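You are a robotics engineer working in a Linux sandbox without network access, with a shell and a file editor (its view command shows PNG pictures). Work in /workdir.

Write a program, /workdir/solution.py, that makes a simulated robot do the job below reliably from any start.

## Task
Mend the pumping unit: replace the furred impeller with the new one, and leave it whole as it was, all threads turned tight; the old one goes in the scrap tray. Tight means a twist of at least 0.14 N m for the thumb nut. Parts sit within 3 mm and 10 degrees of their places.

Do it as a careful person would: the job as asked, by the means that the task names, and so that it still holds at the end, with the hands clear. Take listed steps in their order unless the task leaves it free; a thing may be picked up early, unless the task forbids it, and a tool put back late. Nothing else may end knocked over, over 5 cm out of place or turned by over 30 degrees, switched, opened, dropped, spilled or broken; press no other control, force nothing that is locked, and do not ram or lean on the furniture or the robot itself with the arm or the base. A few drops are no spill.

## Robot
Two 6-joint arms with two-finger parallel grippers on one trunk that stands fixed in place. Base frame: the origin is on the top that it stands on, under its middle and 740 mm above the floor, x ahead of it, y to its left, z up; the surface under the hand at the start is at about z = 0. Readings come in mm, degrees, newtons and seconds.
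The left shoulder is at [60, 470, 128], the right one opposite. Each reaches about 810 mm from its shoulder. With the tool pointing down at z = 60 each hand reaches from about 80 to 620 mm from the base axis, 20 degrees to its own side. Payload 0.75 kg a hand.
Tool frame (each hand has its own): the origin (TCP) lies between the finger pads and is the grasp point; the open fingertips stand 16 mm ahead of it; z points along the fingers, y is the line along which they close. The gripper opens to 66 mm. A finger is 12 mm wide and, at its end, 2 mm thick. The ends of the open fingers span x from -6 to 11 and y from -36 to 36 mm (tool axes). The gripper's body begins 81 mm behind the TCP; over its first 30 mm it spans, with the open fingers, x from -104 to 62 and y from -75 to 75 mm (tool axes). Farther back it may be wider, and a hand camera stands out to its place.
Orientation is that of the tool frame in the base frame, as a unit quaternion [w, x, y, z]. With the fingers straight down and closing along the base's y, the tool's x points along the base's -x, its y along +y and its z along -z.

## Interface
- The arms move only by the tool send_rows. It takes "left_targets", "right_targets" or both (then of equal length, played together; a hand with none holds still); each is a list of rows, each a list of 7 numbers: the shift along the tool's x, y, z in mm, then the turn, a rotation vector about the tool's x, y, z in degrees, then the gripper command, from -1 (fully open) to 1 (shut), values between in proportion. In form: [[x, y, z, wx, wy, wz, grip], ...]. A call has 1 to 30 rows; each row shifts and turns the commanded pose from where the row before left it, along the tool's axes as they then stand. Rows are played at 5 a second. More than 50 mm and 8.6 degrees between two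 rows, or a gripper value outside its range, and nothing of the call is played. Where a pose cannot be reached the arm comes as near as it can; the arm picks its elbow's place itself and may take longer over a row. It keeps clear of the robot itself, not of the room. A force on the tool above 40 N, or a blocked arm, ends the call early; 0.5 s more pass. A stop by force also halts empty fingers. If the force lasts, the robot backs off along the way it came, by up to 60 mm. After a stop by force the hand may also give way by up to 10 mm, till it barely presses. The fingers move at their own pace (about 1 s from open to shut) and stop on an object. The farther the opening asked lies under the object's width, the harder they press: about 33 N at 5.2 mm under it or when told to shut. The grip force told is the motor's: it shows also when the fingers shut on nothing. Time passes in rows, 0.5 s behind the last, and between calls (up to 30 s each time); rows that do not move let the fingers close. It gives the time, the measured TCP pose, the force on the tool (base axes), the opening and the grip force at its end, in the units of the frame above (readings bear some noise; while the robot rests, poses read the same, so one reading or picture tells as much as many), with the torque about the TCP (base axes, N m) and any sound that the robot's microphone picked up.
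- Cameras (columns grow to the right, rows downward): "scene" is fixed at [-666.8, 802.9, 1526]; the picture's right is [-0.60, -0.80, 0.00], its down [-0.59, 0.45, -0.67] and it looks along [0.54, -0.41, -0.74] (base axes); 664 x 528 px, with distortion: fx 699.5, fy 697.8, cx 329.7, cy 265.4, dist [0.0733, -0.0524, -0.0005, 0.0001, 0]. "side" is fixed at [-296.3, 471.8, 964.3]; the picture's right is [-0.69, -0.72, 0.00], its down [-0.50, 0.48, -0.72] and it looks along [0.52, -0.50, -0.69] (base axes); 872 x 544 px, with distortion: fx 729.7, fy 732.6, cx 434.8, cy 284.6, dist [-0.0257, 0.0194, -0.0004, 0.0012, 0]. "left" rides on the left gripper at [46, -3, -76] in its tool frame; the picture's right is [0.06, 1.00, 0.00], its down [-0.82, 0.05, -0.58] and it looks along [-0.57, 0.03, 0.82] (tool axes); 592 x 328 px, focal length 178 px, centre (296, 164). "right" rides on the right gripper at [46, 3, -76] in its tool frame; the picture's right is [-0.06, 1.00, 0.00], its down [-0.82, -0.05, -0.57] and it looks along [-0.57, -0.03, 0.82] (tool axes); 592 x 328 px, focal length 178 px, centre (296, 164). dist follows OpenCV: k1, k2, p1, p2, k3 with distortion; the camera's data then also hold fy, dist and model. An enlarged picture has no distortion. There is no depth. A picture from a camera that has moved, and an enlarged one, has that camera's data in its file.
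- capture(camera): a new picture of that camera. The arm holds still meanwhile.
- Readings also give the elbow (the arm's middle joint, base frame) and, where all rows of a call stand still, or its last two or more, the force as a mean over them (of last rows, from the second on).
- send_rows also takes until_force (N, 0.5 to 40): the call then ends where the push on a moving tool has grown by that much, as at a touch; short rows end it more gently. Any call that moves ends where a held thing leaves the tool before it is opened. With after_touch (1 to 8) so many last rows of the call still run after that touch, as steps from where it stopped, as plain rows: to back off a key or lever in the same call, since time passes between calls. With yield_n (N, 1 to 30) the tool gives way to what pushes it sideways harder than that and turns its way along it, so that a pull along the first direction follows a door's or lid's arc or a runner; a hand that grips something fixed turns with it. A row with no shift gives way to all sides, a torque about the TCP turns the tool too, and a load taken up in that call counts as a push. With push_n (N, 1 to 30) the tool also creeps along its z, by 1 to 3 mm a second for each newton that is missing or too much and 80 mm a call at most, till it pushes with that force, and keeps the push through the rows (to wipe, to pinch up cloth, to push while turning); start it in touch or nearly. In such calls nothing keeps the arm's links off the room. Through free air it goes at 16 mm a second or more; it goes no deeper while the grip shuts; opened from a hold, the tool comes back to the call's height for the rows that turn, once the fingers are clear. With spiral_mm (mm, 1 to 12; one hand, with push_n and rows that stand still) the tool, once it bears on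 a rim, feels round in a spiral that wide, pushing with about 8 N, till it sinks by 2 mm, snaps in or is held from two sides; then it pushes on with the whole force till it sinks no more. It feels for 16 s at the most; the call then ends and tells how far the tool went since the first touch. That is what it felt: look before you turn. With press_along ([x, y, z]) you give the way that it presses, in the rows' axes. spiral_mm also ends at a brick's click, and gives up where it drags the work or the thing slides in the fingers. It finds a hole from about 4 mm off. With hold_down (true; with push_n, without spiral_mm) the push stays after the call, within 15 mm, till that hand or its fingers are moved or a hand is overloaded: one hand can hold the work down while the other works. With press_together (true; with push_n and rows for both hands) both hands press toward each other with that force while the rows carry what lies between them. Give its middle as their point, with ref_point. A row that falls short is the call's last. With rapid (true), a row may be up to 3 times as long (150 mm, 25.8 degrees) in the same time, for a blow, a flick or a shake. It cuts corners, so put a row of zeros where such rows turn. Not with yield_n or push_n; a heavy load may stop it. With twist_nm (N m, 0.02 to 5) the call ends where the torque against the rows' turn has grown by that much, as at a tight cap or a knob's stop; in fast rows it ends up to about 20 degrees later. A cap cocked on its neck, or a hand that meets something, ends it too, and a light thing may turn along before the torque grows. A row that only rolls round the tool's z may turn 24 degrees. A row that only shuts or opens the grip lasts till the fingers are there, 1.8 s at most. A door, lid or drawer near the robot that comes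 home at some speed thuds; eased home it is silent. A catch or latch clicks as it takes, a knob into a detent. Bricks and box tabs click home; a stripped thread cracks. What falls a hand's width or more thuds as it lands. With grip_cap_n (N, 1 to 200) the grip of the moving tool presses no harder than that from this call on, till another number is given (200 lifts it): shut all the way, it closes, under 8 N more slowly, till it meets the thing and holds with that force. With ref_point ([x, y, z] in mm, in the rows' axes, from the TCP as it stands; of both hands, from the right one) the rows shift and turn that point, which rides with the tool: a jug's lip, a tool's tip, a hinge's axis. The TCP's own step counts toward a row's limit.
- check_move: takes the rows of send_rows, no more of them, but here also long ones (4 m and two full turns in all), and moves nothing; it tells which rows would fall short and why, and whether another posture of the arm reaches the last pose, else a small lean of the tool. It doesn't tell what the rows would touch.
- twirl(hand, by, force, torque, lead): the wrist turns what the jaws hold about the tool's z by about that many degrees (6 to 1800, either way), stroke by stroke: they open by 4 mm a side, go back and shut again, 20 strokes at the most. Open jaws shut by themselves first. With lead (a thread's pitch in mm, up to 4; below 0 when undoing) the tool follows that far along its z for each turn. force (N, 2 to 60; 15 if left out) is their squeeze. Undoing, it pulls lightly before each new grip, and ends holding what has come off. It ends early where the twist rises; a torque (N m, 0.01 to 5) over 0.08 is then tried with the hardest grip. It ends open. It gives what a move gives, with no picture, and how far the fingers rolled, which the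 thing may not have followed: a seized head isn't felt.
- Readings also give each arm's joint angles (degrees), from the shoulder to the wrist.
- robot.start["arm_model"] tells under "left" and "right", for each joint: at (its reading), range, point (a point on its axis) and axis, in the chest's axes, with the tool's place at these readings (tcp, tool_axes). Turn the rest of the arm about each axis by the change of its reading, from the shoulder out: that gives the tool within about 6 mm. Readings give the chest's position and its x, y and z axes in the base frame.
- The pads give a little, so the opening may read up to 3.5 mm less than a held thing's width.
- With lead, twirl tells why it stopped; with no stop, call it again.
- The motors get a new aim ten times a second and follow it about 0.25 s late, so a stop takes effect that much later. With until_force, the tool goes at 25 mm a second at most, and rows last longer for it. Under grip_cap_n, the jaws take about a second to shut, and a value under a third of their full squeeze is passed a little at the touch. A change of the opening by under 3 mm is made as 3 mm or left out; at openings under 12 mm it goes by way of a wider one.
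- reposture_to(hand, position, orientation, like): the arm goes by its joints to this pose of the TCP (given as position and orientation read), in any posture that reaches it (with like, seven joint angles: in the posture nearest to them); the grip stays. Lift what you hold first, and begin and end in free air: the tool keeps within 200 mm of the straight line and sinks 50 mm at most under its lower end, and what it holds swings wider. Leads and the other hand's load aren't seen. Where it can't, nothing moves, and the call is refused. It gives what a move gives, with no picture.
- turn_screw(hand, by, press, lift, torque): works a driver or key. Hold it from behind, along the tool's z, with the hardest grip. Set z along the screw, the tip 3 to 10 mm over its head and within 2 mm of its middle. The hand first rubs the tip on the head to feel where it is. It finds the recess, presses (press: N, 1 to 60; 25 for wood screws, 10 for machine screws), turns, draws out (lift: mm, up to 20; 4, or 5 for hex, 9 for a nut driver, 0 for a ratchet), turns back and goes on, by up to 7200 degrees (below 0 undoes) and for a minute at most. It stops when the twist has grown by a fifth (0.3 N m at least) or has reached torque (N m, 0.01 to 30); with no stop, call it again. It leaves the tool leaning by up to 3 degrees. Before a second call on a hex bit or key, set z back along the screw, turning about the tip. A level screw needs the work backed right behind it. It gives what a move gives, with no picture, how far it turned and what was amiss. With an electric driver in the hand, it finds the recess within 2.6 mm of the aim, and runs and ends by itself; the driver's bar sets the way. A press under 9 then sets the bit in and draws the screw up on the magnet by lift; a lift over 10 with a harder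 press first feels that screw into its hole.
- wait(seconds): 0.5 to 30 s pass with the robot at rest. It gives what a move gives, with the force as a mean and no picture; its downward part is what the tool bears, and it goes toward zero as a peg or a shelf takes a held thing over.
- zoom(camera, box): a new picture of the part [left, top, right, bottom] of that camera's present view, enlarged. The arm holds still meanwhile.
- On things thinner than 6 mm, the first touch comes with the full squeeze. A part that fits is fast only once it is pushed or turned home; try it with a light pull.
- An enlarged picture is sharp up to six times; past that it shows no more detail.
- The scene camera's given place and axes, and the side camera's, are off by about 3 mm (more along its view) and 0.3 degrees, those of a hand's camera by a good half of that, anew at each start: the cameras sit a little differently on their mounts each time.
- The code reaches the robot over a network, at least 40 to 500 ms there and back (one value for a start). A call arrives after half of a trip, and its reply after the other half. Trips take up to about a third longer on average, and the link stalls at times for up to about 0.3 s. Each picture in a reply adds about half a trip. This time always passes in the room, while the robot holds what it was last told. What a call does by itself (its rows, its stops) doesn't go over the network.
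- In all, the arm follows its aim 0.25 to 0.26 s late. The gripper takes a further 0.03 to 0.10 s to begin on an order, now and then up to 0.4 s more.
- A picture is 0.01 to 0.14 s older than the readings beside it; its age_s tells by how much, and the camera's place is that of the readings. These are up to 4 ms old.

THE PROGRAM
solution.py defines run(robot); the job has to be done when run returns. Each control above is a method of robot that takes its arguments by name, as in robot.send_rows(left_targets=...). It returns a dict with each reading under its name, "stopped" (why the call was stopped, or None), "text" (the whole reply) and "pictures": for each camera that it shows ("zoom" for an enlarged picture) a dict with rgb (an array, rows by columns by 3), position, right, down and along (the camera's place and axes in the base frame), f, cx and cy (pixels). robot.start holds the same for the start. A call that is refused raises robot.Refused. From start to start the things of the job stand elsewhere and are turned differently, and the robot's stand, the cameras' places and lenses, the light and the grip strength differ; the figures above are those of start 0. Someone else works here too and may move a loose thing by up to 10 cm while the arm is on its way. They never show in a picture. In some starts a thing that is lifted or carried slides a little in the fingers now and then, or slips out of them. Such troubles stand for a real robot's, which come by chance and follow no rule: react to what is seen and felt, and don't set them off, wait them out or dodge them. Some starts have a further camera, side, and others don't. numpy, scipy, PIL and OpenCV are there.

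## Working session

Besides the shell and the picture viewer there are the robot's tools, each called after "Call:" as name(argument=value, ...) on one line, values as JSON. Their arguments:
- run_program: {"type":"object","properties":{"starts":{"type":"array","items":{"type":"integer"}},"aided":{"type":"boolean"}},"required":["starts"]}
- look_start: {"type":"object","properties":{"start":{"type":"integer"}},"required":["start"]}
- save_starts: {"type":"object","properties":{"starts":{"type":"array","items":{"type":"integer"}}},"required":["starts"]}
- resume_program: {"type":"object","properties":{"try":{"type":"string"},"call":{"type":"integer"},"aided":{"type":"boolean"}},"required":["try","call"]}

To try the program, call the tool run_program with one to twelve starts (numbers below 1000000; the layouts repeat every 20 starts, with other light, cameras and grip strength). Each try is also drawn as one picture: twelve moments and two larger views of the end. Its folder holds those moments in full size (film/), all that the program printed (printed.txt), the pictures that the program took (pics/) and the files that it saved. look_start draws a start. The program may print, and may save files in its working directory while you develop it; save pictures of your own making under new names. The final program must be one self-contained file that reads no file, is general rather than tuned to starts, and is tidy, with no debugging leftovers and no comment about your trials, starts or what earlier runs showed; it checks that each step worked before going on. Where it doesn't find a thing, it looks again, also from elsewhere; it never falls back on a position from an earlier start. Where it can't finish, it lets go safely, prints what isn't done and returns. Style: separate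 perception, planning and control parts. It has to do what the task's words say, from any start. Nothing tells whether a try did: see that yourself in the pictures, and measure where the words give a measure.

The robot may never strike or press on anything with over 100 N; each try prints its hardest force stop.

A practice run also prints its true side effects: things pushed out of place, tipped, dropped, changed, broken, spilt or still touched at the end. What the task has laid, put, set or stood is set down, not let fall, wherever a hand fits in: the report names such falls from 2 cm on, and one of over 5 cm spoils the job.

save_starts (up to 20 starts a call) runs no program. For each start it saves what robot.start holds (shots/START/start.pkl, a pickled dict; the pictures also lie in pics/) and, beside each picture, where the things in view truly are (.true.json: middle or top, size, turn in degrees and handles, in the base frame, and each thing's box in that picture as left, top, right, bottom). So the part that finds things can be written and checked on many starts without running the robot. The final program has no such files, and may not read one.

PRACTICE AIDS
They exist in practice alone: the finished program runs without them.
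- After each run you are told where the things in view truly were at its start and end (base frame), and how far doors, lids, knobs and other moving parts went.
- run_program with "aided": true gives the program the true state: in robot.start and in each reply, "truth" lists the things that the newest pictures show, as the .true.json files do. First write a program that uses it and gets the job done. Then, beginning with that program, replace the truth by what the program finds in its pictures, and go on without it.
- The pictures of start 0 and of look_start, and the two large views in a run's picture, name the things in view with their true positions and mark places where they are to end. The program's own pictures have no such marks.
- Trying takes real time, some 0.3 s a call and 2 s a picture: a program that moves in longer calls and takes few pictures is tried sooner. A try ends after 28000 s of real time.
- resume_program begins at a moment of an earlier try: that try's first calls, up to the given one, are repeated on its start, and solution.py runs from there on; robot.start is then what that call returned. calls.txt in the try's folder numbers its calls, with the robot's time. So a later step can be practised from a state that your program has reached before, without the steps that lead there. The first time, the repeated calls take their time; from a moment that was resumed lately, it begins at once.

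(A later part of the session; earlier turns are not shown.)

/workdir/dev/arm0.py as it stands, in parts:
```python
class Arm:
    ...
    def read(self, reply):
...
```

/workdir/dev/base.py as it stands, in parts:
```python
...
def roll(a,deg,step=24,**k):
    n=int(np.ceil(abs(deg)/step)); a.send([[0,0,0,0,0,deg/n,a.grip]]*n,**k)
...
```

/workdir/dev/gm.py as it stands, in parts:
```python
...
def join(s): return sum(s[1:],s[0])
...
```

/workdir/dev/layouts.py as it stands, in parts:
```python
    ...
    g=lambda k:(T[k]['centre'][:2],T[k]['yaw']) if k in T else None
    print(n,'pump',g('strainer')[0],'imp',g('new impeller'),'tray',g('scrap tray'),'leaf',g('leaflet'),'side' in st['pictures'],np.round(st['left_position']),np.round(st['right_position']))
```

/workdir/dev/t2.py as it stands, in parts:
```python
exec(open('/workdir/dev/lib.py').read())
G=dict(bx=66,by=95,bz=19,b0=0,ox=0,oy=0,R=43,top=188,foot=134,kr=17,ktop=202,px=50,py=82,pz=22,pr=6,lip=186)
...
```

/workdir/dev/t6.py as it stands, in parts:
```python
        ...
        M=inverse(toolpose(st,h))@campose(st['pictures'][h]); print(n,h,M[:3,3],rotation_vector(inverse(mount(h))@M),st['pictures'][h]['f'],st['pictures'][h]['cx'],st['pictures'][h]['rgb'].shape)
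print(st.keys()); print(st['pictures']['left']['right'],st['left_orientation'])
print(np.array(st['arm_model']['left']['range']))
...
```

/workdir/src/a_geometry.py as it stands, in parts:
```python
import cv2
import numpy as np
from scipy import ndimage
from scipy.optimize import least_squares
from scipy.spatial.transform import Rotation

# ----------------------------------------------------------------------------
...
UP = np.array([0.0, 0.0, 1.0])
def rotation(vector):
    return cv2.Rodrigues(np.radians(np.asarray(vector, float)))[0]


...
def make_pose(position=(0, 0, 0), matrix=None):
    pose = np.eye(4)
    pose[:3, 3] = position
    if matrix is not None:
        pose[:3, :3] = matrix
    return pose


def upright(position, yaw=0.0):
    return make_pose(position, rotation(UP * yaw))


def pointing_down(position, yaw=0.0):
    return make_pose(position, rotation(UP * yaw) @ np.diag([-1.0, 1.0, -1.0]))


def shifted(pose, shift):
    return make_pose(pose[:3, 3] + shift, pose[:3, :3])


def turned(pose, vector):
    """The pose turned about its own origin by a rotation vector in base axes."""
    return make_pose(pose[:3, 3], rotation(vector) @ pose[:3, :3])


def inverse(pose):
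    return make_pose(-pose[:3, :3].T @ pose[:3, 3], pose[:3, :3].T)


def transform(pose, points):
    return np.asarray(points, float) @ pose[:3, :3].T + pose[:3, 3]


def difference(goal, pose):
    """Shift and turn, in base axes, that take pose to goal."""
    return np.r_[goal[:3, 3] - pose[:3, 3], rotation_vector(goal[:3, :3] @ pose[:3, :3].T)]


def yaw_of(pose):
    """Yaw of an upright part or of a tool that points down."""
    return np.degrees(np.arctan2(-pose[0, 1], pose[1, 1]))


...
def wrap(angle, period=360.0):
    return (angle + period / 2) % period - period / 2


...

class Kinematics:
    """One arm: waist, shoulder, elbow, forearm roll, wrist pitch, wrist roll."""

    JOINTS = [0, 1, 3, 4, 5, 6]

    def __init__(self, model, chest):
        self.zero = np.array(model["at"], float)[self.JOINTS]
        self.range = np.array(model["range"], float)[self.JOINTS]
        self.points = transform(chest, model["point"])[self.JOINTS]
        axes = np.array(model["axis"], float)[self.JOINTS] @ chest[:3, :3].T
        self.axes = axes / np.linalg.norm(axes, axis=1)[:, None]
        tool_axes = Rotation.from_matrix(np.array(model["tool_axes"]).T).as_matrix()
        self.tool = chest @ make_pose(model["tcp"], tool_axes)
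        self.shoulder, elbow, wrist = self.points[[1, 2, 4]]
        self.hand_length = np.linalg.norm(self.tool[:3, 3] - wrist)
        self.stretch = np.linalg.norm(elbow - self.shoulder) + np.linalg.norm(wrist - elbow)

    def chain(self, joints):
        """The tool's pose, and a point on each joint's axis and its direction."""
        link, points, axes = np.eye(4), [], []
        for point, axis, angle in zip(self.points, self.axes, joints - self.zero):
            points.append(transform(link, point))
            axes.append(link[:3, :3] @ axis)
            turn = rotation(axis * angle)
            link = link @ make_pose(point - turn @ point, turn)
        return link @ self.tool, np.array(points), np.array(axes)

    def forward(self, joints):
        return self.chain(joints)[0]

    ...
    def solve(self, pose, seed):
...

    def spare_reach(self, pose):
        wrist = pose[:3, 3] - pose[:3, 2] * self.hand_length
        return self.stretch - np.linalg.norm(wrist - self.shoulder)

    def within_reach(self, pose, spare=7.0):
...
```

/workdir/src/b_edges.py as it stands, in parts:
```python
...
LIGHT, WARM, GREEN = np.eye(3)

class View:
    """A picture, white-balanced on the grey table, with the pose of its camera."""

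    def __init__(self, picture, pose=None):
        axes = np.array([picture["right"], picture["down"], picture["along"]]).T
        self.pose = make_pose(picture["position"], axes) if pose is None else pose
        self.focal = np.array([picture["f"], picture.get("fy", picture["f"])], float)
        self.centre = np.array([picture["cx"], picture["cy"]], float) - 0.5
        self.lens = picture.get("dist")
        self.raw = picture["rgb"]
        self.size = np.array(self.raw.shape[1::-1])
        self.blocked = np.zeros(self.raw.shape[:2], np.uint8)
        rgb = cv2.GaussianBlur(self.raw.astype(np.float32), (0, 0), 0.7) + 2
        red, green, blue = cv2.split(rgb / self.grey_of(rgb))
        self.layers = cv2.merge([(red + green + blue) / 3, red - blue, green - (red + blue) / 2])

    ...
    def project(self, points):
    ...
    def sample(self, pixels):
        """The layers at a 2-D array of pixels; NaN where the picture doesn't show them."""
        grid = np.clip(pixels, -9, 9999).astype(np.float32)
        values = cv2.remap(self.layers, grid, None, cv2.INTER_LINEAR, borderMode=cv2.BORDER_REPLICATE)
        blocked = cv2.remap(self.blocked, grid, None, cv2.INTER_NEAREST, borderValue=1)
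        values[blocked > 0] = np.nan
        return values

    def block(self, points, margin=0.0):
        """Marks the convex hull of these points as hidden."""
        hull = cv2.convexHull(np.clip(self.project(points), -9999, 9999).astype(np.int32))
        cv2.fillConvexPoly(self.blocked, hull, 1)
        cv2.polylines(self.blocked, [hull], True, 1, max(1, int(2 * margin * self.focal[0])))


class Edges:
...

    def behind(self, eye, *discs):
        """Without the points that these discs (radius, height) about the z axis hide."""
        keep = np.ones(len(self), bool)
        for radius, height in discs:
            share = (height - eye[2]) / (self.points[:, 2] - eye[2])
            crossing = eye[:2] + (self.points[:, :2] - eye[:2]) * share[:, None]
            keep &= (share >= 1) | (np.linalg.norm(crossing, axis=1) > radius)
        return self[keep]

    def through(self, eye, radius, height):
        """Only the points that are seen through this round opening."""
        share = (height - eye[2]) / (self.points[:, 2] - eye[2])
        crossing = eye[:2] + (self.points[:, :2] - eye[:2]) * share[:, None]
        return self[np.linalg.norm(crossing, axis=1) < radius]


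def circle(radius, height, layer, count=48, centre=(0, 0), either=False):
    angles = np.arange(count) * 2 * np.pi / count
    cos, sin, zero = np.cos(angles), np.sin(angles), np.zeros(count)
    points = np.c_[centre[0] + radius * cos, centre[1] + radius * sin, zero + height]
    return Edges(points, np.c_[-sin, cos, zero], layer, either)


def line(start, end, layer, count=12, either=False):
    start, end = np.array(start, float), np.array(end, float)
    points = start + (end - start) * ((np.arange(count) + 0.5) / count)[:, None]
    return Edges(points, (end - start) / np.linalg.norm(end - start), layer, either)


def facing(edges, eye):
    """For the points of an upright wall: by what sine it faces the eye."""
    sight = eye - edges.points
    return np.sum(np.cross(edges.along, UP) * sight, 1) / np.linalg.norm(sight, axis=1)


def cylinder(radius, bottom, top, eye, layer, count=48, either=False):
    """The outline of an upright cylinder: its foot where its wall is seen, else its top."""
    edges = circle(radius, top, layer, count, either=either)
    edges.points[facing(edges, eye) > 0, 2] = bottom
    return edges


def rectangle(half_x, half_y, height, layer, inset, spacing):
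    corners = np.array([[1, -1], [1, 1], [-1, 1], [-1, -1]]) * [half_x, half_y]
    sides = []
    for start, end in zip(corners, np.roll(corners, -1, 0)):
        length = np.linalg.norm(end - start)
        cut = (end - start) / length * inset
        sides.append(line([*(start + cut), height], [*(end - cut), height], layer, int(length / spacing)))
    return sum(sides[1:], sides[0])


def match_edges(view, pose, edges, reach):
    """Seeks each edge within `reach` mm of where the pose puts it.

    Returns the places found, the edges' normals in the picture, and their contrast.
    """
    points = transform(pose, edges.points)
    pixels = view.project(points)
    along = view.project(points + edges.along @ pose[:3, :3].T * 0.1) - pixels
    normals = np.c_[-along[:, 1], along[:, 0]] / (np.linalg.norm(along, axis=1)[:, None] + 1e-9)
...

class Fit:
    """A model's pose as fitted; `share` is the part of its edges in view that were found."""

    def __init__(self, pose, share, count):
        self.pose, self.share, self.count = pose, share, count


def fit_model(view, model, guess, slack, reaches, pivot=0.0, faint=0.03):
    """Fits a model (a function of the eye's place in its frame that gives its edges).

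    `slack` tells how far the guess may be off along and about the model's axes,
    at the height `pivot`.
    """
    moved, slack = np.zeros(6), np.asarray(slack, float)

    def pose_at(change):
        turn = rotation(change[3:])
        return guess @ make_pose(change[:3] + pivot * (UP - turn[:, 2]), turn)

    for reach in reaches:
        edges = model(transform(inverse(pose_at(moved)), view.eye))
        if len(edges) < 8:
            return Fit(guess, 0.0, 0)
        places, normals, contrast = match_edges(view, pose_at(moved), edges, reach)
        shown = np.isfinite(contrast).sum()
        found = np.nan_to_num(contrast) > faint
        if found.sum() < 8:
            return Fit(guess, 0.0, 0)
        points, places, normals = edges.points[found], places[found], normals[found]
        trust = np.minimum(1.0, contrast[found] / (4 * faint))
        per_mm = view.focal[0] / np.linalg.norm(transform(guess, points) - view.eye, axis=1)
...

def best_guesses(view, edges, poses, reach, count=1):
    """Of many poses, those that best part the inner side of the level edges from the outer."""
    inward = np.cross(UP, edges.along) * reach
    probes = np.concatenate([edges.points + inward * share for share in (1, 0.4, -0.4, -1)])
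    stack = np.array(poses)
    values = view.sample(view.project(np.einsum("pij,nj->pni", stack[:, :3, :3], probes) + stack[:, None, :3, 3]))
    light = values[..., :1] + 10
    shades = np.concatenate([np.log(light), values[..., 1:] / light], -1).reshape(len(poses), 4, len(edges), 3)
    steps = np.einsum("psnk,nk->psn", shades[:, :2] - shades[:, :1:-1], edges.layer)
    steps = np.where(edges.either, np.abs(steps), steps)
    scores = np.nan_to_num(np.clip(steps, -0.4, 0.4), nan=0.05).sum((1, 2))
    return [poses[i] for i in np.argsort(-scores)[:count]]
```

View /workdir/pics/m.png

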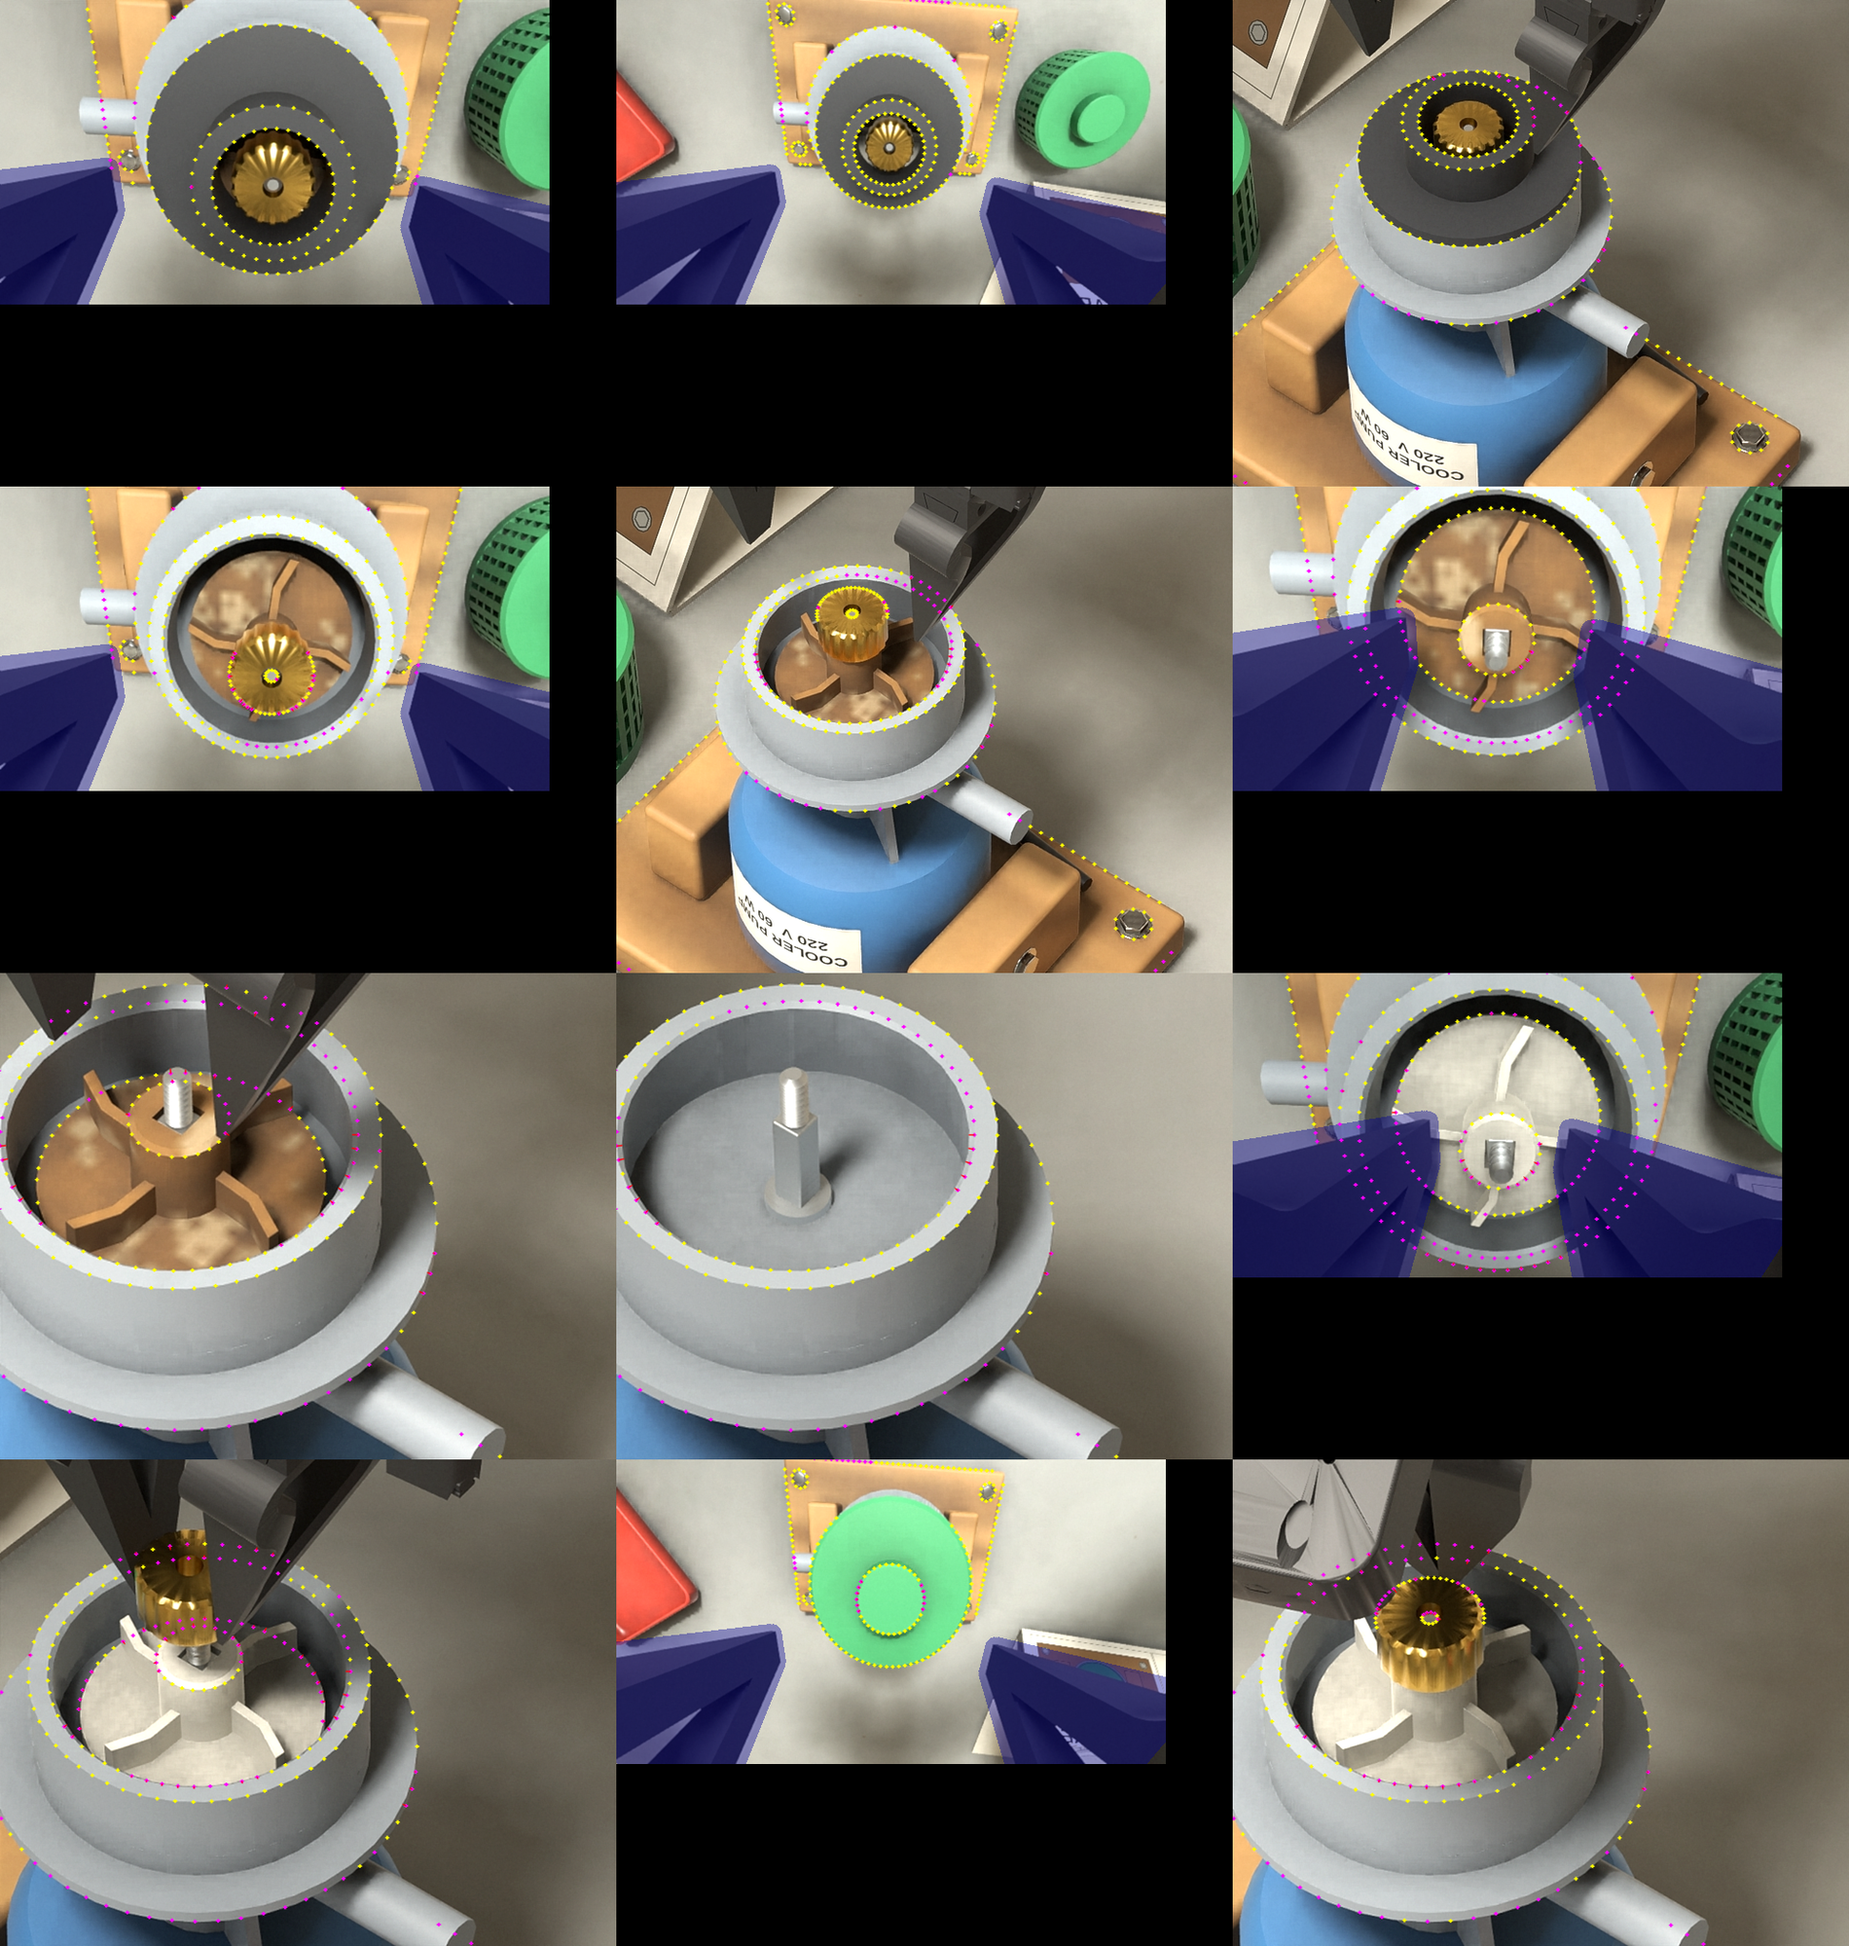

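```bash
cd /workdir && cp -r src dev/src_old && python - <<'E'
s=open('src/a_geometry.py').read()
s=s.replace('''import cv2
import numpy as np
from scipy import ndimage
from scipy.optimize import least_squares
from scipy.spatial.transform import Rotation
''','''"""Replaces the furred impeller of the pumping unit.

The arm nearer to the pump takes off the strainer, the inlet cover, the thumb nut and the old
impeller, and builds the pump up again with the new impeller. The other arm fetches and carries
what lies too far away. The hands' cameras measure the pump, the parts and the arms' own errors.
"""

import copy
import itertools
from dataclasses import dataclass
from functools import partial
from typing import Callable

import cv2
import numpy as np
from scipy import ndimage
from scipy.optimize import least_squares
from scipy.spatial.transform import Rotation

''')
s=s.replace('''def upright(position''','''def pose_from_axes(position, axes):
    return make_pose(position, Rotation.from_matrix(np.array(axes, float).T).as_matrix())


def upright(position''')
s=s.replace('''def inverse(pose):''','''def nudged(pose, change, pivot=0.0):
    """The pose shifted along its own axes, and turned about its point at the height `pivot`."""
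    turn = rotation(change[3:])
    return pose @ make_pose(np.add(change[:3], pivot * (UP - turn[:, 2])), turn)


def inverse(pose):''')
s=s.replace('''class Kinematics:''','''def bearing(start, end):
    return np.degrees(np.arctan2(end[1] - start[1], end[0] - start[0]))


def level_distance(points, point):
    return np.linalg.norm(np.asarray(points)[..., :2] - point[:2], axis=-1)


def steps_within(span, step):
    return np.arange(-int(span / step), int(span / step) + 1) * step


def level_grid(xs, ys):
    return np.stack(np.meshgrid(xs, ys, [0.0], indexing="ij"), -1)[:, :, 0]


class Kinematics:''')
s=s.replace('''        tool_axes = Rotation.from_matrix(np.array(model["tool_axes"]).T).as_matrix()
        self.tool = chest @ make_pose(model["tcp"], tool_axes)
''','''        self.tool = chest @ pose_from_axes(model["tcp"], model["tool_axes"])
''')
s=s.replace('''    def chain(self, joints):''','''    def corrected(self, shift, offsets=0.0):
        """The same arm, standing elsewhere by `shift`, with joints that read less by `offsets`."""
        other = copy.copy(self)
        other.zero, other.tool = self.zero - offsets, shifted(self.tool, shift)
        other.points, other.shoulder = self.points + shift, self.shoulder + shift
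        return other

    def chain(self, joints):''')
s=s.replace('''    def spare_reach(self, pose):
        wrist = pose[:3, 3] - pose[:3, 2] * self.hand_length
        return self.stretch - np.linalg.norm(wrist - self.shoulder)
''','''    def wrist(self, pose):
        return pose[:3, 3] - pose[:3, 2] * self.hand_length

    def spare_reach(self, pose):
        return self.stretch - np.linalg.norm(self.wrist(pose) - self.shoulder)

    def outward_yaw(self, point):
        """The tool's yaw above this point with the wrist not rolled."""
        return bearing(self.shoulder, point)
''')
open('src/a_geometry.py','w').write(s)

s=open('src/b_edges.py').read()
s=s[:s.index('\n\ndef best_guesses')]
s=s.replace('''        axes = np.array([picture["right"], picture["down"], picture["along"]]).T
        self.pose = make_pose(picture["position"], axes) if pose is None else pose
''','''        self.pose = camera_pose(picture) if pose is None else pose
''')
s=s.replace('''class View:''','''def camera_pose(picture):
    return pose_from_axes(picture["position"], [picture["right"], picture["down"], picture["along"]])


class View:''')
s=s.replace('''    def block(self''','''    def shades(self, points):
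        """Log brightness and the two tints at a 2-D array of points in the room."""
        values = self.sample(self.project(points))
        light = values[..., :1] + 10
        return np.concatenate([np.log(light), values[..., 1:] / light], -1)

    def box_around(self, points, margin):
        """The part of the picture to enlarge for these points, with a margin in mm."""
        pixels = self.project(points)
        room = margin * self.focal[0] / np.linalg.norm(points - self.eye, axis=1).min()
        half = np.maximum(np.ptp(pixels, axis=0) / 2 + room, self.size / 12)
        half = np.minimum(half, self.size / 2)
        middle = np.clip((pixels.min(0) + pixels.max(0)) / 2, half, self.size - half)
        return [int(value) for value in (*(middle - half), *(middle + half))]

    def block(self''')
s=s.replace('''    def behind(self, eye, *discs):
        """Without the points that these discs (radius, height) about the z axis hide."""
        keep = np.ones(len(self), bool)
        for radius, height in discs:
            share = (height - eye[2]) / (self.points[:, 2] - eye[2])
            crossing = eye[:2] + (self.points[:, :2] - eye[:2]) * share[:, None]
            keep &= (share >= 1) | (np.linalg.norm(crossing, axis=1) > radius)
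        return self[keep]

    def through(self, eye, radius, height):
        """Only the points that are seen through this round opening."""
        share = (height - eye[2]) / (self.points[:, 2] - eye[2])
        crossing = eye[:2] + (self.points[:, :2] - eye[:2]) * share[:, None]
        return self[np.linalg.norm(crossing, axis=1) < radius]
''','''    def sight_radius(self, eye, height):
        """How far from the z axis each line of sight passes this height; 0 if it ends above it."""
        share = (height - eye[2]) / (self.points[:, 2] - eye[2])
        crossing = eye[:2] + (self.points[:, :2] - eye[:2]) * share[:, None]
        return np.where(share < 1, np.linalg.norm(crossing, axis=1), 0.0)

    def behind(self, eye, *discs):
        """Without the points that these discs (radius, height) about the z axis hide."""
        hidden = [(self.points[:, 2] < height) & (self.sight_radius(eye, height) < radius) for radius, height in discs]
        return self[~np.any(hidden, axis=0)]

    def through(self, eye, radius, height):
        """Without the points that lie under this round opening and aren't seen through it."""
        return self[self.sight_radius(eye, height) < radius]


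def joined(edges):
    return sum(edges[1:], edges[0])
''')
s=s.replace("    return sum(sides[1:], sides[0])","    return joined(sides)")
s=s.replace('''class Fit:
    """A model's pose as fitted; `share` is the part of its edges in view that were found."""

    def __init__(self, pose, share, count):
        self.pose, self.share, self.count = pose, share, count
''','''@dataclass
class Fit:
    """A model's pose as fitted; `share` is the part of its edges in view that were found."""

    pose: np.ndarray
    share: float = 0.0
    count: int = 0

    @property
    def good(self):
        return self.share >= 0.55 and self.count >= 20
''')
s=s.replace('''
    def pose_at(change):
        turn = rotation(change[3:])
        return guess @ make_pose(change[:3] + pivot * (UP - turn[:, 2]), turn)

''','''    pose_at = partial(nudged, guess, pivot=pivot)
''')
s=s.replace("return Fit(guess, 0.0, 0)","return Fit(guess)")
s=s.replace('''        edges = model(transform(inverse(pose_at(moved)), view.eye))
''','''        edges = edges_in(view, model, pose_at(moved))
''')
s=s.replace('''def match_edges(''','''def edges_in(view, model, pose):
    """A model is a function of the eye's place in its frame that gives the edges to be seen."""
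    return model(transform(inverse(pose), view.eye))


def match_edges(''')
s=s.replace('''    """Fits a model (a function of the eye's place in its frame that gives its edges).

    `slack` tells how far the guess may be off along and about the model's axes,
    at the height `pivot`.
    """''','''    """Fits a model, seeking its edges within each of `reaches` in turn.

    `slack` tells how far the guess may be off along and about its axes, at the height `pivot`.
    """''')
s+='''

def pose_scores(view, edges, poses, reach):
    """How well each pose parts the inner side of these level edges from the outer, up to 1."""
    inward = np.cross(UP, edges.along) * reach
    probes = np.concatenate([edges.points + inward * share for share in (1, 0.4, -0.4, -1)])
    scores = []
    for some in np.array_split(np.asarray(poses), len(poses) // 2000 + 1):
        points = probes @ some[:, :3, :3].transpose(0, 2, 1) + some[:, None, :3, 3]
        shades = view.shades(points).reshape(len(some), 4, len(edges), 3)
        steps = np.einsum("psnk,nk->psn", shades[:, :2] - shades[:, :1:-1], edges.layer) / 0.3
        steps = np.where(edges.either, np.abs(steps) / 2, steps)
        scores.append(np.nan_to_num(np.clip(steps, -1, 1), nan=0.15).mean((1, 2)))
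    return np.concatenate(scores)


def best_poses(view, model, guess, changes, reach, pivot=0.0, count=1):
    """Of these changes to the guess, the ones that suit the picture best."""
    edges = edges_in(view, model, guess)
    poses = [nudged(guess, change, pivot) for change in changes]
    scores = pose_scores(view, edges[:: len(edges) // 80 + 1], poses, reach)
    return [poses[index] for index in np.argsort(-scores)[:count]]


def measure(view, model, guess, slack, reach, pivot=0.0):
    """Searches round the guess in steps of about `reach` mm, and fits the model there."""
    shifts = itertools.product(*(steps_within(2 * span, reach * gain) for span, gain in zip(slack, (0.8, 0.8, 2.0))))
    starts = best_poses(view, model, guess, [(*shift, 0, 0, 0) for shift in shifts], reach, count=3)
    reaches = np.geomspace(1.5 * reach, 0.7, 4)
    fits = [fit_model(view, model, start, slack, reaches, pivot) for start in (guess, *starts)]
    return max(fits, key=lambda fit: fit.count * fit.share)
'''
open('src/b_edges.py','w').write(s)
E
cat > src/c_models.py <<'E'


# ----------------------------------------------------------------------------
# Perception: the shapes of the fingers, the pump and the loose things
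# ----------------------------------------------------------------------------

FINGERTIP = 16.0
FULL_OPENING = 66.0
PUMP_TOP = 170.0
RIM_HEIGHT = 158.3


def finger_corners(opening, side):
    """A finger's outline as its camera sees it, from the far edge round to the near one."""
    far, near, outer = np.array([[-2.0, 0, FINGERTIP], [7.85, 0, FINGERTIP], [7.95, 1, FINGERTIP]])
    corners = np.array([far + [-17.6, 4.4, -40], far, near, outer, outer + [10, 8, -40]])
    return (corners + [0, opening / 2, 0]) * [1, side, 1]


def finger_bulk(opening, side):
    root = np.array([[-25, 3, -70], [-25, 90, -70], [24, 60, -40], [22, 15, -35]])
    return np.vstack([finger_corners(opening, side), (root + [0, opening / 2, 0]) * [1, side, 1]])


def finger_edges(opening, eye):
    edges = []
    for side in (1, -1):
        far_root, far, near, outer, root = finger_corners(opening, side)
        spans = [(far + (far_root - far) * 0.4, far), (far, near), (outer, outer + (root - outer) * 0.5)]
        edges += [line(*span[::-side], -LIGHT, 14) for span in spans]
    return joined(edges)


def raised(model, height, eye):
    edges = model(eye - UP * height)
    edges.points[:, 2] += height
    return edges


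def board_edges(eye):
    outline = rectangle(65.25, 95.0, 17.7, WARM, 8, 5)
    outline.points[facing(outline, eye) > 0, 2] = 7.0
    bolts = [circle(6.6, 20.1, -WARM, 10, (x, y)) for x in (-50.25, 50.25) for y in (-82.2, 82.2)]
    return joined([outline, *bolts]).behind(eye, (38, 162), (49, 134), (53, 95), (53, 55))


def whole_pump_edges(eye):
    return board_edges(eye).behind(eye, (45, 188)) + raised(strainer_edges, 134, eye)


def open_pump_edges(eye):
    flange = cylinder(46.15, 131.2, 134, eye, -WARM, 60).behind(eye, (38, 158), (38, 149), (38, 140))
    mouth, chamfer = circle(32, RIM_HEIGHT, -LIGHT, 60), circle(31, RIM_HEIGHT - 1, -LIGHT, 60)
    rim = circle(36.05, RIM_HEIGHT, LIGHT, 60, either=True)
    return joined([board_edges(eye), flange, rim, mouth[facing(mouth, eye) > 0], chamfer[facing(chamfer, eye) < 0]])


def strainer_edges(eye):
    plate = circle(42.4, 54, GREEN, 72)
    return plate[facing(plate, eye) < -0.05] + circle(16.6, 68.7, LIGHT, 24, either=True)


def cover_edges(eye):
    flange = cylinder(36, 4.4, 8.4, eye, -LIGHT, 72).behind(eye, (22, 24))
    return flange + circle(21.1, 24.5, LIGHT, 24, either=True) + circle(15.9, 24.5, LIGHT, 24, either=True)


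def nut_edges(eye):
    top = circle(11.2, 12.3, WARM, 72)
    return top[facing(top, eye) < 0.15] + circle(2.6, 12.3, LIGHT, 12, either=True)


def impeller_edges(colour, eye):
    disc = cylinder(26, 0, 3.2, eye, colour, 72).behind(eye, (10, 20))
    return disc + circle(9, 20.1, LIGHT, 24, either=True)


def square_hole_edges(eye):
    return rectangle(3.6, 3.6, 20.1, -LIGHT, 0.9, 0.9)


def tray_edges(eye):
    return rectangle(60, 75, 24, -GREEN, 15, 5)


@dataclass(eq=False)
class Thing:
    """A loose thing. Its frame lies in the middle of its underside."""

    name: str
    model: Callable
    colour: np.ndarray  # the layer in which it stands out from the table
    radius: float
    rim: float  # the height at which it is that wide
    height: float
    pose: np.ndarray = None

    @property
    def place(self):
        return self.pose[:3, 3]

    def bulk(self):
        return np.vstack([circle(self.radius, z, LIGHT, 16).points for z in (0, self.height)])

    def slabs(self):
        """The room that it takes: half length, half width, rounding and height."""
        return [(0, 0, self.radius, self.height)]


@dataclass(eq=False)
class Tray(Thing):
    floor: float = 4.0

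    def slabs(self):
        return [(60, 75, 0, self.height)]

    def holds(self, part):
        inside = transform(inverse(self.pose), part.place)
        return np.all(np.abs(inside) < [60 - part.radius / 2, 75 - part.radius / 2, 15])


@dataclass(eq=False)
class Part(Thing):
    """A part of the pump. Heights on the pump are those of its underside."""

    width: float = 0.0  # where it is gripped
    tips: float = 0.0  # the fingertips' height on it
    ahead: float = 3.0  # where its axis lies along the tool's x
    seat: float = 0.0  # at home
    entry: float = 0.0  # it gets this far without a push if it is in line
    mouth: float = 0.0  # it stops here if it isn't
    keyed: bool = False

    @property
    def gape(self):
        return self.width + 13

    def grasp(self, yaw, lean=0.0, pose=None):
        """The tool's pose that grips the part, leaning about the line on which the fingers close."""
        height = self.tips + 6 * abs(np.sin(np.radians(lean)))
        tips = pointing_down(transform(self.pose if pose is None else pose, UP * height), yaw)
        return tips @ make_pose(matrix=rotation([0, lean, 0])) @ make_pose([-self.ahead, 0, -FINGERTIP])


def make_things():
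    def impeller(name, colour):
        return Part(name, partial(impeller_edges, colour), colour, 26, 3, 20.1,
                    width=17.3, tips=13.3, seat=142, entry=157, mouth=173, keyed=True)

    strainer = Part("strainer", strainer_edges, GREEN, 43, 45, 68.7,
                    width=33, tips=57.5, seat=134, entry=145, mouth=163)
    cover = Part("inlet cover", cover_edges, -LIGHT, 36, 7, 24.5,
                 width=41.3, tips=12, seat=154, entry=158, mouth=159)
    nut = Part("thumb nut", nut_edges, WARM, 11, 9, 12.3,
               width=20.7, tips=2.5, ahead=0, seat=162.4, entry=167.5, mouth=173)
    tray = Tray("scrap tray", tray_edges, -GREEN, 68, 20, 25)
    return strainer, cover, nut, impeller("furred impeller", WARM), impeller("new impeller", LIGHT), tray
E
cat > src/d_finding.py <<'E'


# ----------------------------------------------------------------------------
# Perception: finding and measuring things
# ----------------------------------------------------------------------------

TABLE_XS, TABLE_YS = (0.0, 560.0), (-520.0, 520.0)


def table_places(step):
    return level_grid(np.arange(*TABLE_XS, step), np.arange(*TABLE_YS, step))


def likely_places(views, thing, places, count=1, least=0.45):
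    """Those of the places at which the views best show a round patch like the thing."""
    outline = circle(thing.radius, thing.rim, thing.colour, 16)
    poses = np.tile(np.eye(4), (len(places), 1, 1))
    poses[:, :3, 3] = places
    scores = np.array([pose_scores(view, outline, poses, 0.36 * thing.radius) for view in views])
    merit = np.where(scores.max(0) > least, (np.maximum(scores, 0) ** 2).sum(0), 0)
    found = []
    while len(found) < count and merit.max() > 0:
        found.append(places[merit.argmax()])
        merit[level_distance(places, found[-1]) < thing.radius] = 0
    return found


def measure_pump(view, guess, turn=6.0):
    """The whole pump, in a picture whose camera may be some degrees off."""
    plate = 188.0
    top = measure(view, partial(raised, strainer_edges, 134), guess, [12, 12, 6, 0.5, 0.5, 0.1], 5, plate).pose
    turns = itertools.product(steps_within(8, 1.6), steps_within(8, 1.6), steps_within(turn, min(6, turn / 2)))
    starts = best_poses(view, whole_pump_edges, top, [(0, 0, 0, *turn) for turn in turns], 7, plate, 3)
    fits = [fit_model(view, whole_pump_edges, start, [8, 8, 6, 4, 4, 4], [7, 4, 2, 1], plate) for start in starts]
    return max(fits, key=lambda fit: fit.count * fit.share)


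def find_pump(view, strainer):
    """The pump's pose from any picture that shows it well, or None."""
    places = table_places(10).reshape(-1, 3) + UP * strainer.seat
    for place in likely_places([view], strainer, places, count=2):
        fit = measure_pump(view, upright(place - UP * strainer.seat), turn=90)
        if fit.share > 0.7 and fit.count > 70:
            ray = transform(fit.pose, UP * PUMP_TOP) - view.eye
            top = view.eye + ray * (PUMP_TOP - view.eye[2]) / ray[2]
            return upright(top - UP * PUMP_TOP, wrap(yaw_of(fit.pose), 180))
    return None


def measure_part(view, part, guess, shift, tilt, model=None):
    """A part near the guess. Only a square hole shows how it is turned."""
    slack = [*shift, *tilt, 0.01]
    return measure(view, model or part.model, guess, slack, 2.0, part.height / 2)


def measure_key(view, part, fit):
    """The fit of a keyed part again, with its square hole."""
    changes = itertools.product(steps_within(1, 0.5), steps_within(1, 0.5), [0], [0], [0], steps_within(45, 5))
    start = best_poses(view, square_hole_edges, fit.pose, changes, 1.0, part.height)[0]
    start = nudged(fit.pose, [0, 0, 0, 0, 0, yaw_of(inverse(fit.pose) @ start)])

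    def model(eye):
        return part.model(eye) + square_hole_edges(eye)

    keyed = fit_model(view, model, start, [1, 1, 1, 1, 1, 5], [1.2, 0.8, 0.6], part.height / 2)
    contrast = match_edges(view, keyed.pose, square_hole_edges(None), 0.6)[2]
    return keyed if np.mean(np.nan_to_num(contrast) > 0.03) > 0.6 else Fit(fit.pose)


def measure_tray(view, tray, guess):
    changes = itertools.product(steps_within(24, 8), steps_within(24, 8), [0], [0], [0], steps_within(90, 10))
    starts = best_poses(view, tray.model, guess, changes, 10, count=3)
    fits = [fit_model(view, tray.model, start, [10, 10, 2, 0.3, 0.3, 8], [10, 6, 4, 2]) for start in starts]
    return max(fits, key=lambda fit: fit.count * fit.share)


def bare_table(views, places):
    """Which of a 2-D array of places some view shows as bare table."""
    bare = np.zeros(places.shape[:2], bool)
    for view in views:
        shades = view.shades(places)
        grey = (np.abs(shades[..., 1]) < 0.13) & (np.abs(shades[..., 2]) < 0.06)
        if grey.sum() > 200:
            light = shades[..., 0] - np.median(shades[..., 0][grey])
            bare |= ndimage.binary_opening(grey & (light > -0.45) & (light < 0.25), np.ones((3, 3)))
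    return bare


def calibrated(kinematics, sightings, pump):
    """The arm's model, corrected so that the pump lies where the hand's camera saw it.

    A sighting is the joints' readings and the pump's pose in the tool frame.
    """
    lift = make_pose(UP * PUMP_TOP)
    usual = np.array([6, 6, 6, 1, 0.7, 0.7, 2, 2, 3])

    def misses(errors):
        arm = kinematics.corrected(errors[:3], errors[3:])
        rows = [errors / usual]
        for joints, seen in sightings:
            doubt = np.linalg.norm((seen @ lift)[:3, 3]) / 200 + 0.3
            rows.append(difference(arm.forward(joints) @ seen @ lift, pump @ lift) / np.repeat([doubt, 0.2], 3))
        return np.concatenate(rows)

    errors = least_squares(misses, np.zeros(9), diff_step=1e-3, method="lm").x
    return kinematics.corrected(errors[:3], errors[3:])
E
cat > dev/lib.py <<'E'
import sys,pickle,glob,json,time
sys.path.insert(0,'/workdir/dev')
for _f in sorted(glob.glob('/workdir/src/*.py')): exec(compile(open(_f).read(),_f,'exec'))
from PIL import Image
np.set_printoptions(precision=2,suppress=True,linewidth=170)
def load(f): return pickle.load(open(f,'rb'))
campose=camera_pose
def toolpose(r,h): return make_pose(r[h+'_position'],Rotation.from_quat(np.roll(r[h+'_orientation'],-1)).as_matrix())
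def sheet(ims,cols,width=1900,out='/workdir/pics/m.png'):
    ims=list(ims); h=max(i.shape[0] for i in ims); w=max(i.shape[1] for i in ims)
    ims=[np.pad(i,((0,h-i.shape[0]),(0,w-i.shape[1]),(0,0))) for i in ims]
    while len(ims)%cols: ims.append(np.zeros_like(ims[0]))
    W=np.vstack([np.hstack(ims[i:i+cols]) for i in range(0,len(ims),cols)])
    im=Image.fromarray(W)
    if W.shape[1]>width: im=im.resize((width,int(W.shape[0]*width/W.shape[1])),Image.LANCZOS)
    im.save(out)
def overlay(view,pose,model,reach=1.,scale=1,gain=None,match=True,text=''):
    im=view.raw.astype(np.float32); g=gain or 170/np.percentile(im,80)
    im=np.clip(im*g,0,255).astype(np.uint8); im[view.blocked>0]=(im[view.blocked>0]*.6+[0,0,60]).astype(np.uint8)
    im=cv2.resize(im,None,fx=scale,fy=scale,interpolation=cv2.INTER_CUBIC)
    if model is not None:
        e=model(transform(inverse(pose),view.eye)) if callable(model) else model; px=view.project(transform(pose,e.points))
        pl,n,c=match_edges(view,pose,e,reach)
        f=lambda p:tuple(int(x) for x in np.clip(((p+.5)*scale-.5)*16,-1e6,1e6))
        tol=np.maximum(1.2,.3*view.focal[0]/np.linalg.norm(transform(pose,e.points)-view.eye,axis=1))
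        for p,q,cc,t in zip(px,pl,c,tol):
            if not np.isfinite(cc): continue
            ok=cc>.03
            cv2.circle(im,f(p),20,(255,255,0) if ok and np.linalg.norm(p-q)<t else (255,0,255),-1,cv2.LINE_AA,4)
    if text: cv2.putText(im,text,(4,16),0,.5,(0,0,0),3); cv2.putText(im,text,(4,16),0,.5,(0,255,255),1)
    return im
def mount(h):
    s=1 if h=='left' else -1
    return make_pose([46.5,-2.75*s,-75.45],Rotation.from_matrix([[0.06*s,-0.8168,-0.5738],[0.9982,0.0491*s,0.0343*s],[0,-0.5748,0.8183]]).as_matrix())
def block_fingers(v,op,tool):
    for s in (1,-1): v.block(transform(tool,finger_bulk(op,s)),.015)
def fit_mount(pic,h,op):
    v=View(pic,mount(h))
    f=fit_model(v,partial(finger_edges,op),np.eye(4),[3,3,3,.01,.01,.01],[8,5,3,1.5,1])
    return inverse(f.pose)@mount(h)
def truth0(n):
    T={}
    for f in glob.glob(f'/workdir/shots/{n%20}/**/*.true.json',recursive=True):
        for t in json.load(open(f))['things']: T[t['name']]=t
    return T
E
python - <<'E'
s=open('/workdir/dev/src_old/../t2.py').read()
E
cat >> dev/lib.py <<'E'
def bundle(items,model,G,free,reach=2.,iters=3,slack=(30,30,30,10,10,10),pivot=0,prior=3.):
    """items: list of [view,pose,model]; refines G[free] and the poses in place"""
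    for it in range(iters):
        H=np.eye(len(free))/prior**2; g=np.zeros(len(free)); keep=[]; tot=[]
        for item in items:
            v,pose=item[:2]; mdl=item[2] if len(item)>2 else model
            sl=item[3] if len(item)>3 else slack
            eye=transform(inverse(pose),v.eye); e=mdl(eye,G)
            pl,n,c=match_edges(v,pose,e,reach); ok=np.nan_to_num(c)>.04
            if ok.sum()<10: keep.append(None); continue
            res=lambda P,pts:np.sum((v.project(transform(P,pts))-pl)*n,1)[ok]
            r=res(pose,e.points); w=1/(1+(r/(.35*reach+.4))**2)**2; tot+=list(r)
            at=lambda x,pose=pose:nudged(pose,x,pivot)
            Jp=np.array([res(at(s),e.points)-r for s in np.eye(6)*1e-3]).T/1e-3
            Jg=[]
            for k in free:
                e2=mdl(eye,{**G,k:G[k]+1e-6})
                Jg.append((res(pose,e2.points)-r)/1e-6 if len(e2)==len(e) else 0*r)
            Jg=np.array(Jg).T.reshape(len(r),len(free))
            A=Jp.T@(Jp*w[:,None])+np.diag(np.array(sl,float)**-2); B=Jp.T@(Jg*w[:,None]); a=Jp.T@(w*r)
            Ai=np.linalg.inv(A)
            H+=Jg.T@(Jg*w[:,None])-B.T@Ai@B; g+=Jg.T@(w*r)-B.T@Ai@a; keep.append((Ai,B,a,at))
        dG=-np.linalg.solve(H,g) if free else np.zeros(0)
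        for k,x in zip(free,dG): G[k]+=x
        for item,kp in zip(items,keep):
            if kp: Ai,B,a,at=kp; item[1]=at(-Ai@(a+B@dG))
    sd=np.sqrt(np.diag(np.linalg.inv(H)))*.5 if free else []
    print('med|r| %.2f n %d'%(np.median(np.abs(tot)),len(tot)),' '.join(f'{k}={G[k]:.2f}±{s:.2f}' for k,s in zip(free,sd)))
E
cat > dev/t8.py <<'E'
exec(open('/workdir/dev/lib.py').read())
S,C,N,O,W,T=make_things(); ims=[]
for n in range(20):
    st=load(f'/workdir/shots/{n}/start.pkl'); tr=truth0(n); out=[]; views=[]
    for c in ('scene','side','left','right'):
        v=View(st['pictures'][c])
        if c in('left','right'): block_fingers(v,66,toolpose(st,c))
        else: views.append(v)
        t=time.time(); p=find_pump(v,S)
        out.append('-' if p is None else f"{np.round(p[:2,3]-tr['strainer']['centre'][:2])} {yaw_of(p):.1f}")
    o=[]
    for th,nm in ((W,'new impeller'),(T,'scrap tray')):
        for vs in (views[:1],views):
            f=likely_places(vs,th,table_places(th.radius/4).reshape(-1,3))
            o.append(np.round(f[0][:2]-(tr[nm]['centre'][:2] if nm in tr else 0)) if f else None)
    print(n,out,*o,round(time.time()-t,1))
    if n<6: ims.append(overlay(v,None,None))
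sheet(ims,3)
E
python dev/t8.py
```

```text
0 ['[ 0. -7.] -0.3', '[-2.  0.] -0.3', '-', '[17. -6.] -1.5'] [  6. -12.] [-0. -5.] [-10.  -4.] [-10.  -4.] 1.0
1 ['[-0.  8.] -0.1', '[-5. -2.] -3.4', '[-13.   7.] -1.8', '-'] [ -11. -172.] [ -11. -178.] [170. -78.] [170. -95.] 0.6
2 ['[-7.  5.] 0.9', '-', '-', '-'] [-3.  4.] [-3.  4.] [-26.  -6.] [ 8. 11.] 1.0
3 ['-', '[-1. -2.] 0.4', '-', '-'] [404. 243.] [0. 2.] [-12. -20.] [-12. -20.] 0.4
4 ['[4. 8.] -0.2', '[-8. -4.] 0.7', '-', '-'] [171. 146.] [-4. -3.] [8. 5.] [8. 5.] 0.4
5 ['-', '-', '-', '-'] [-130.   78.] [-130.   78.] [16.  4.] [16.  4.] 0.6
6 ['[2. 4.] 0.0', '[-4. -3.] 0.4', '[-6.  0.] -1.4', '[ 5. -3.] -0.7'] [142.  22.] [-1.  2.] None [-24.   0.] 1.0
7 ['-', '[-4. -1.] -0.5', '-', '[ 14. -24.] -1.3'] [1. 4.] [138. -28.] [-18.   7.] [-18.   7.] 1.0
8 ['[ 1. -2.] 0.4', '[-3.  8.] 0.0', '-', '-'] [ 6. -4.] [-1.  3.] [22. 11.] [22. 11.] 0.6
9 ['[-7.  0.] 0.0', '[-13. -13.] 0.1', '-', '[ -4. -16.] -0.4'] [-5.  3.] [106. 133.] [-16.  -7.] [-16.  -7.] 0.9
10 ['[ -7. -15.] 0.4', '[-4. -0.] 0.5', '-', '-'] [ -4. -14.] [-82. 194.] [-14. -21.] [-31. -21.] 0.6
11 ['[-7. 10.] 0.5', '[-2.  2.] -0.4', '-', '-'] [-4. 12.] [-4. 12.] [-18.  18.] [-18.   1.] 0.6
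12 ['-', '[-7.  3.] -0.6', '-', '-'] [412. 351.] [-4.  0.] [0. 3.] [0. 3.] 0.6
13 ['[-3.  3.] 1.2', '[-5. -1.] -0.1', '-', '-'] [-92.  48.] [-92.  48.] [ 6. -7.] [ 6. -7.] 0.6
14 ['[-1.  4.] 0.2', '[-6. -1.] -0.5', '-', '-'] [-3.  2.] [4. 2.] [-22.   1.] [-22.   1.] 1.0
15 ['[-5. -6.] -0.3', '-', '[5. 4.] 2.5', '[-6. -1.] 0.6'] [-6. -7.] [ 0. -0.] [-21.   6.] [-21.   6.] 1.0
16 ['[-5. -7.] 0.4', '-', '-', '-'] [-2. -4.] [-2. -4.] [-28. -16.] [-28. -16.] 0.6
17 ['[-2.  4.] -0.1', '[-2. -7.] -0.1', '-', '-'] [ 50. 134.] [ 50. 127.] [ 33. -12.] [ 33. -12.] 1.0
18 ['[2. 5.] 0.2', '[-5.  1.] -0.3', '-', '-'] [2. 7.] [2. 7.] [-15.   8.] [-15.   8.] 1.0
19 ['[9. 1.] -0.1', '[-3.  3.] -0.3', '[ 2. 12.] -2.1', '-'] [-59. 124.] [-59. 117.] [5. 3.] [5. 3.] 0.6
```

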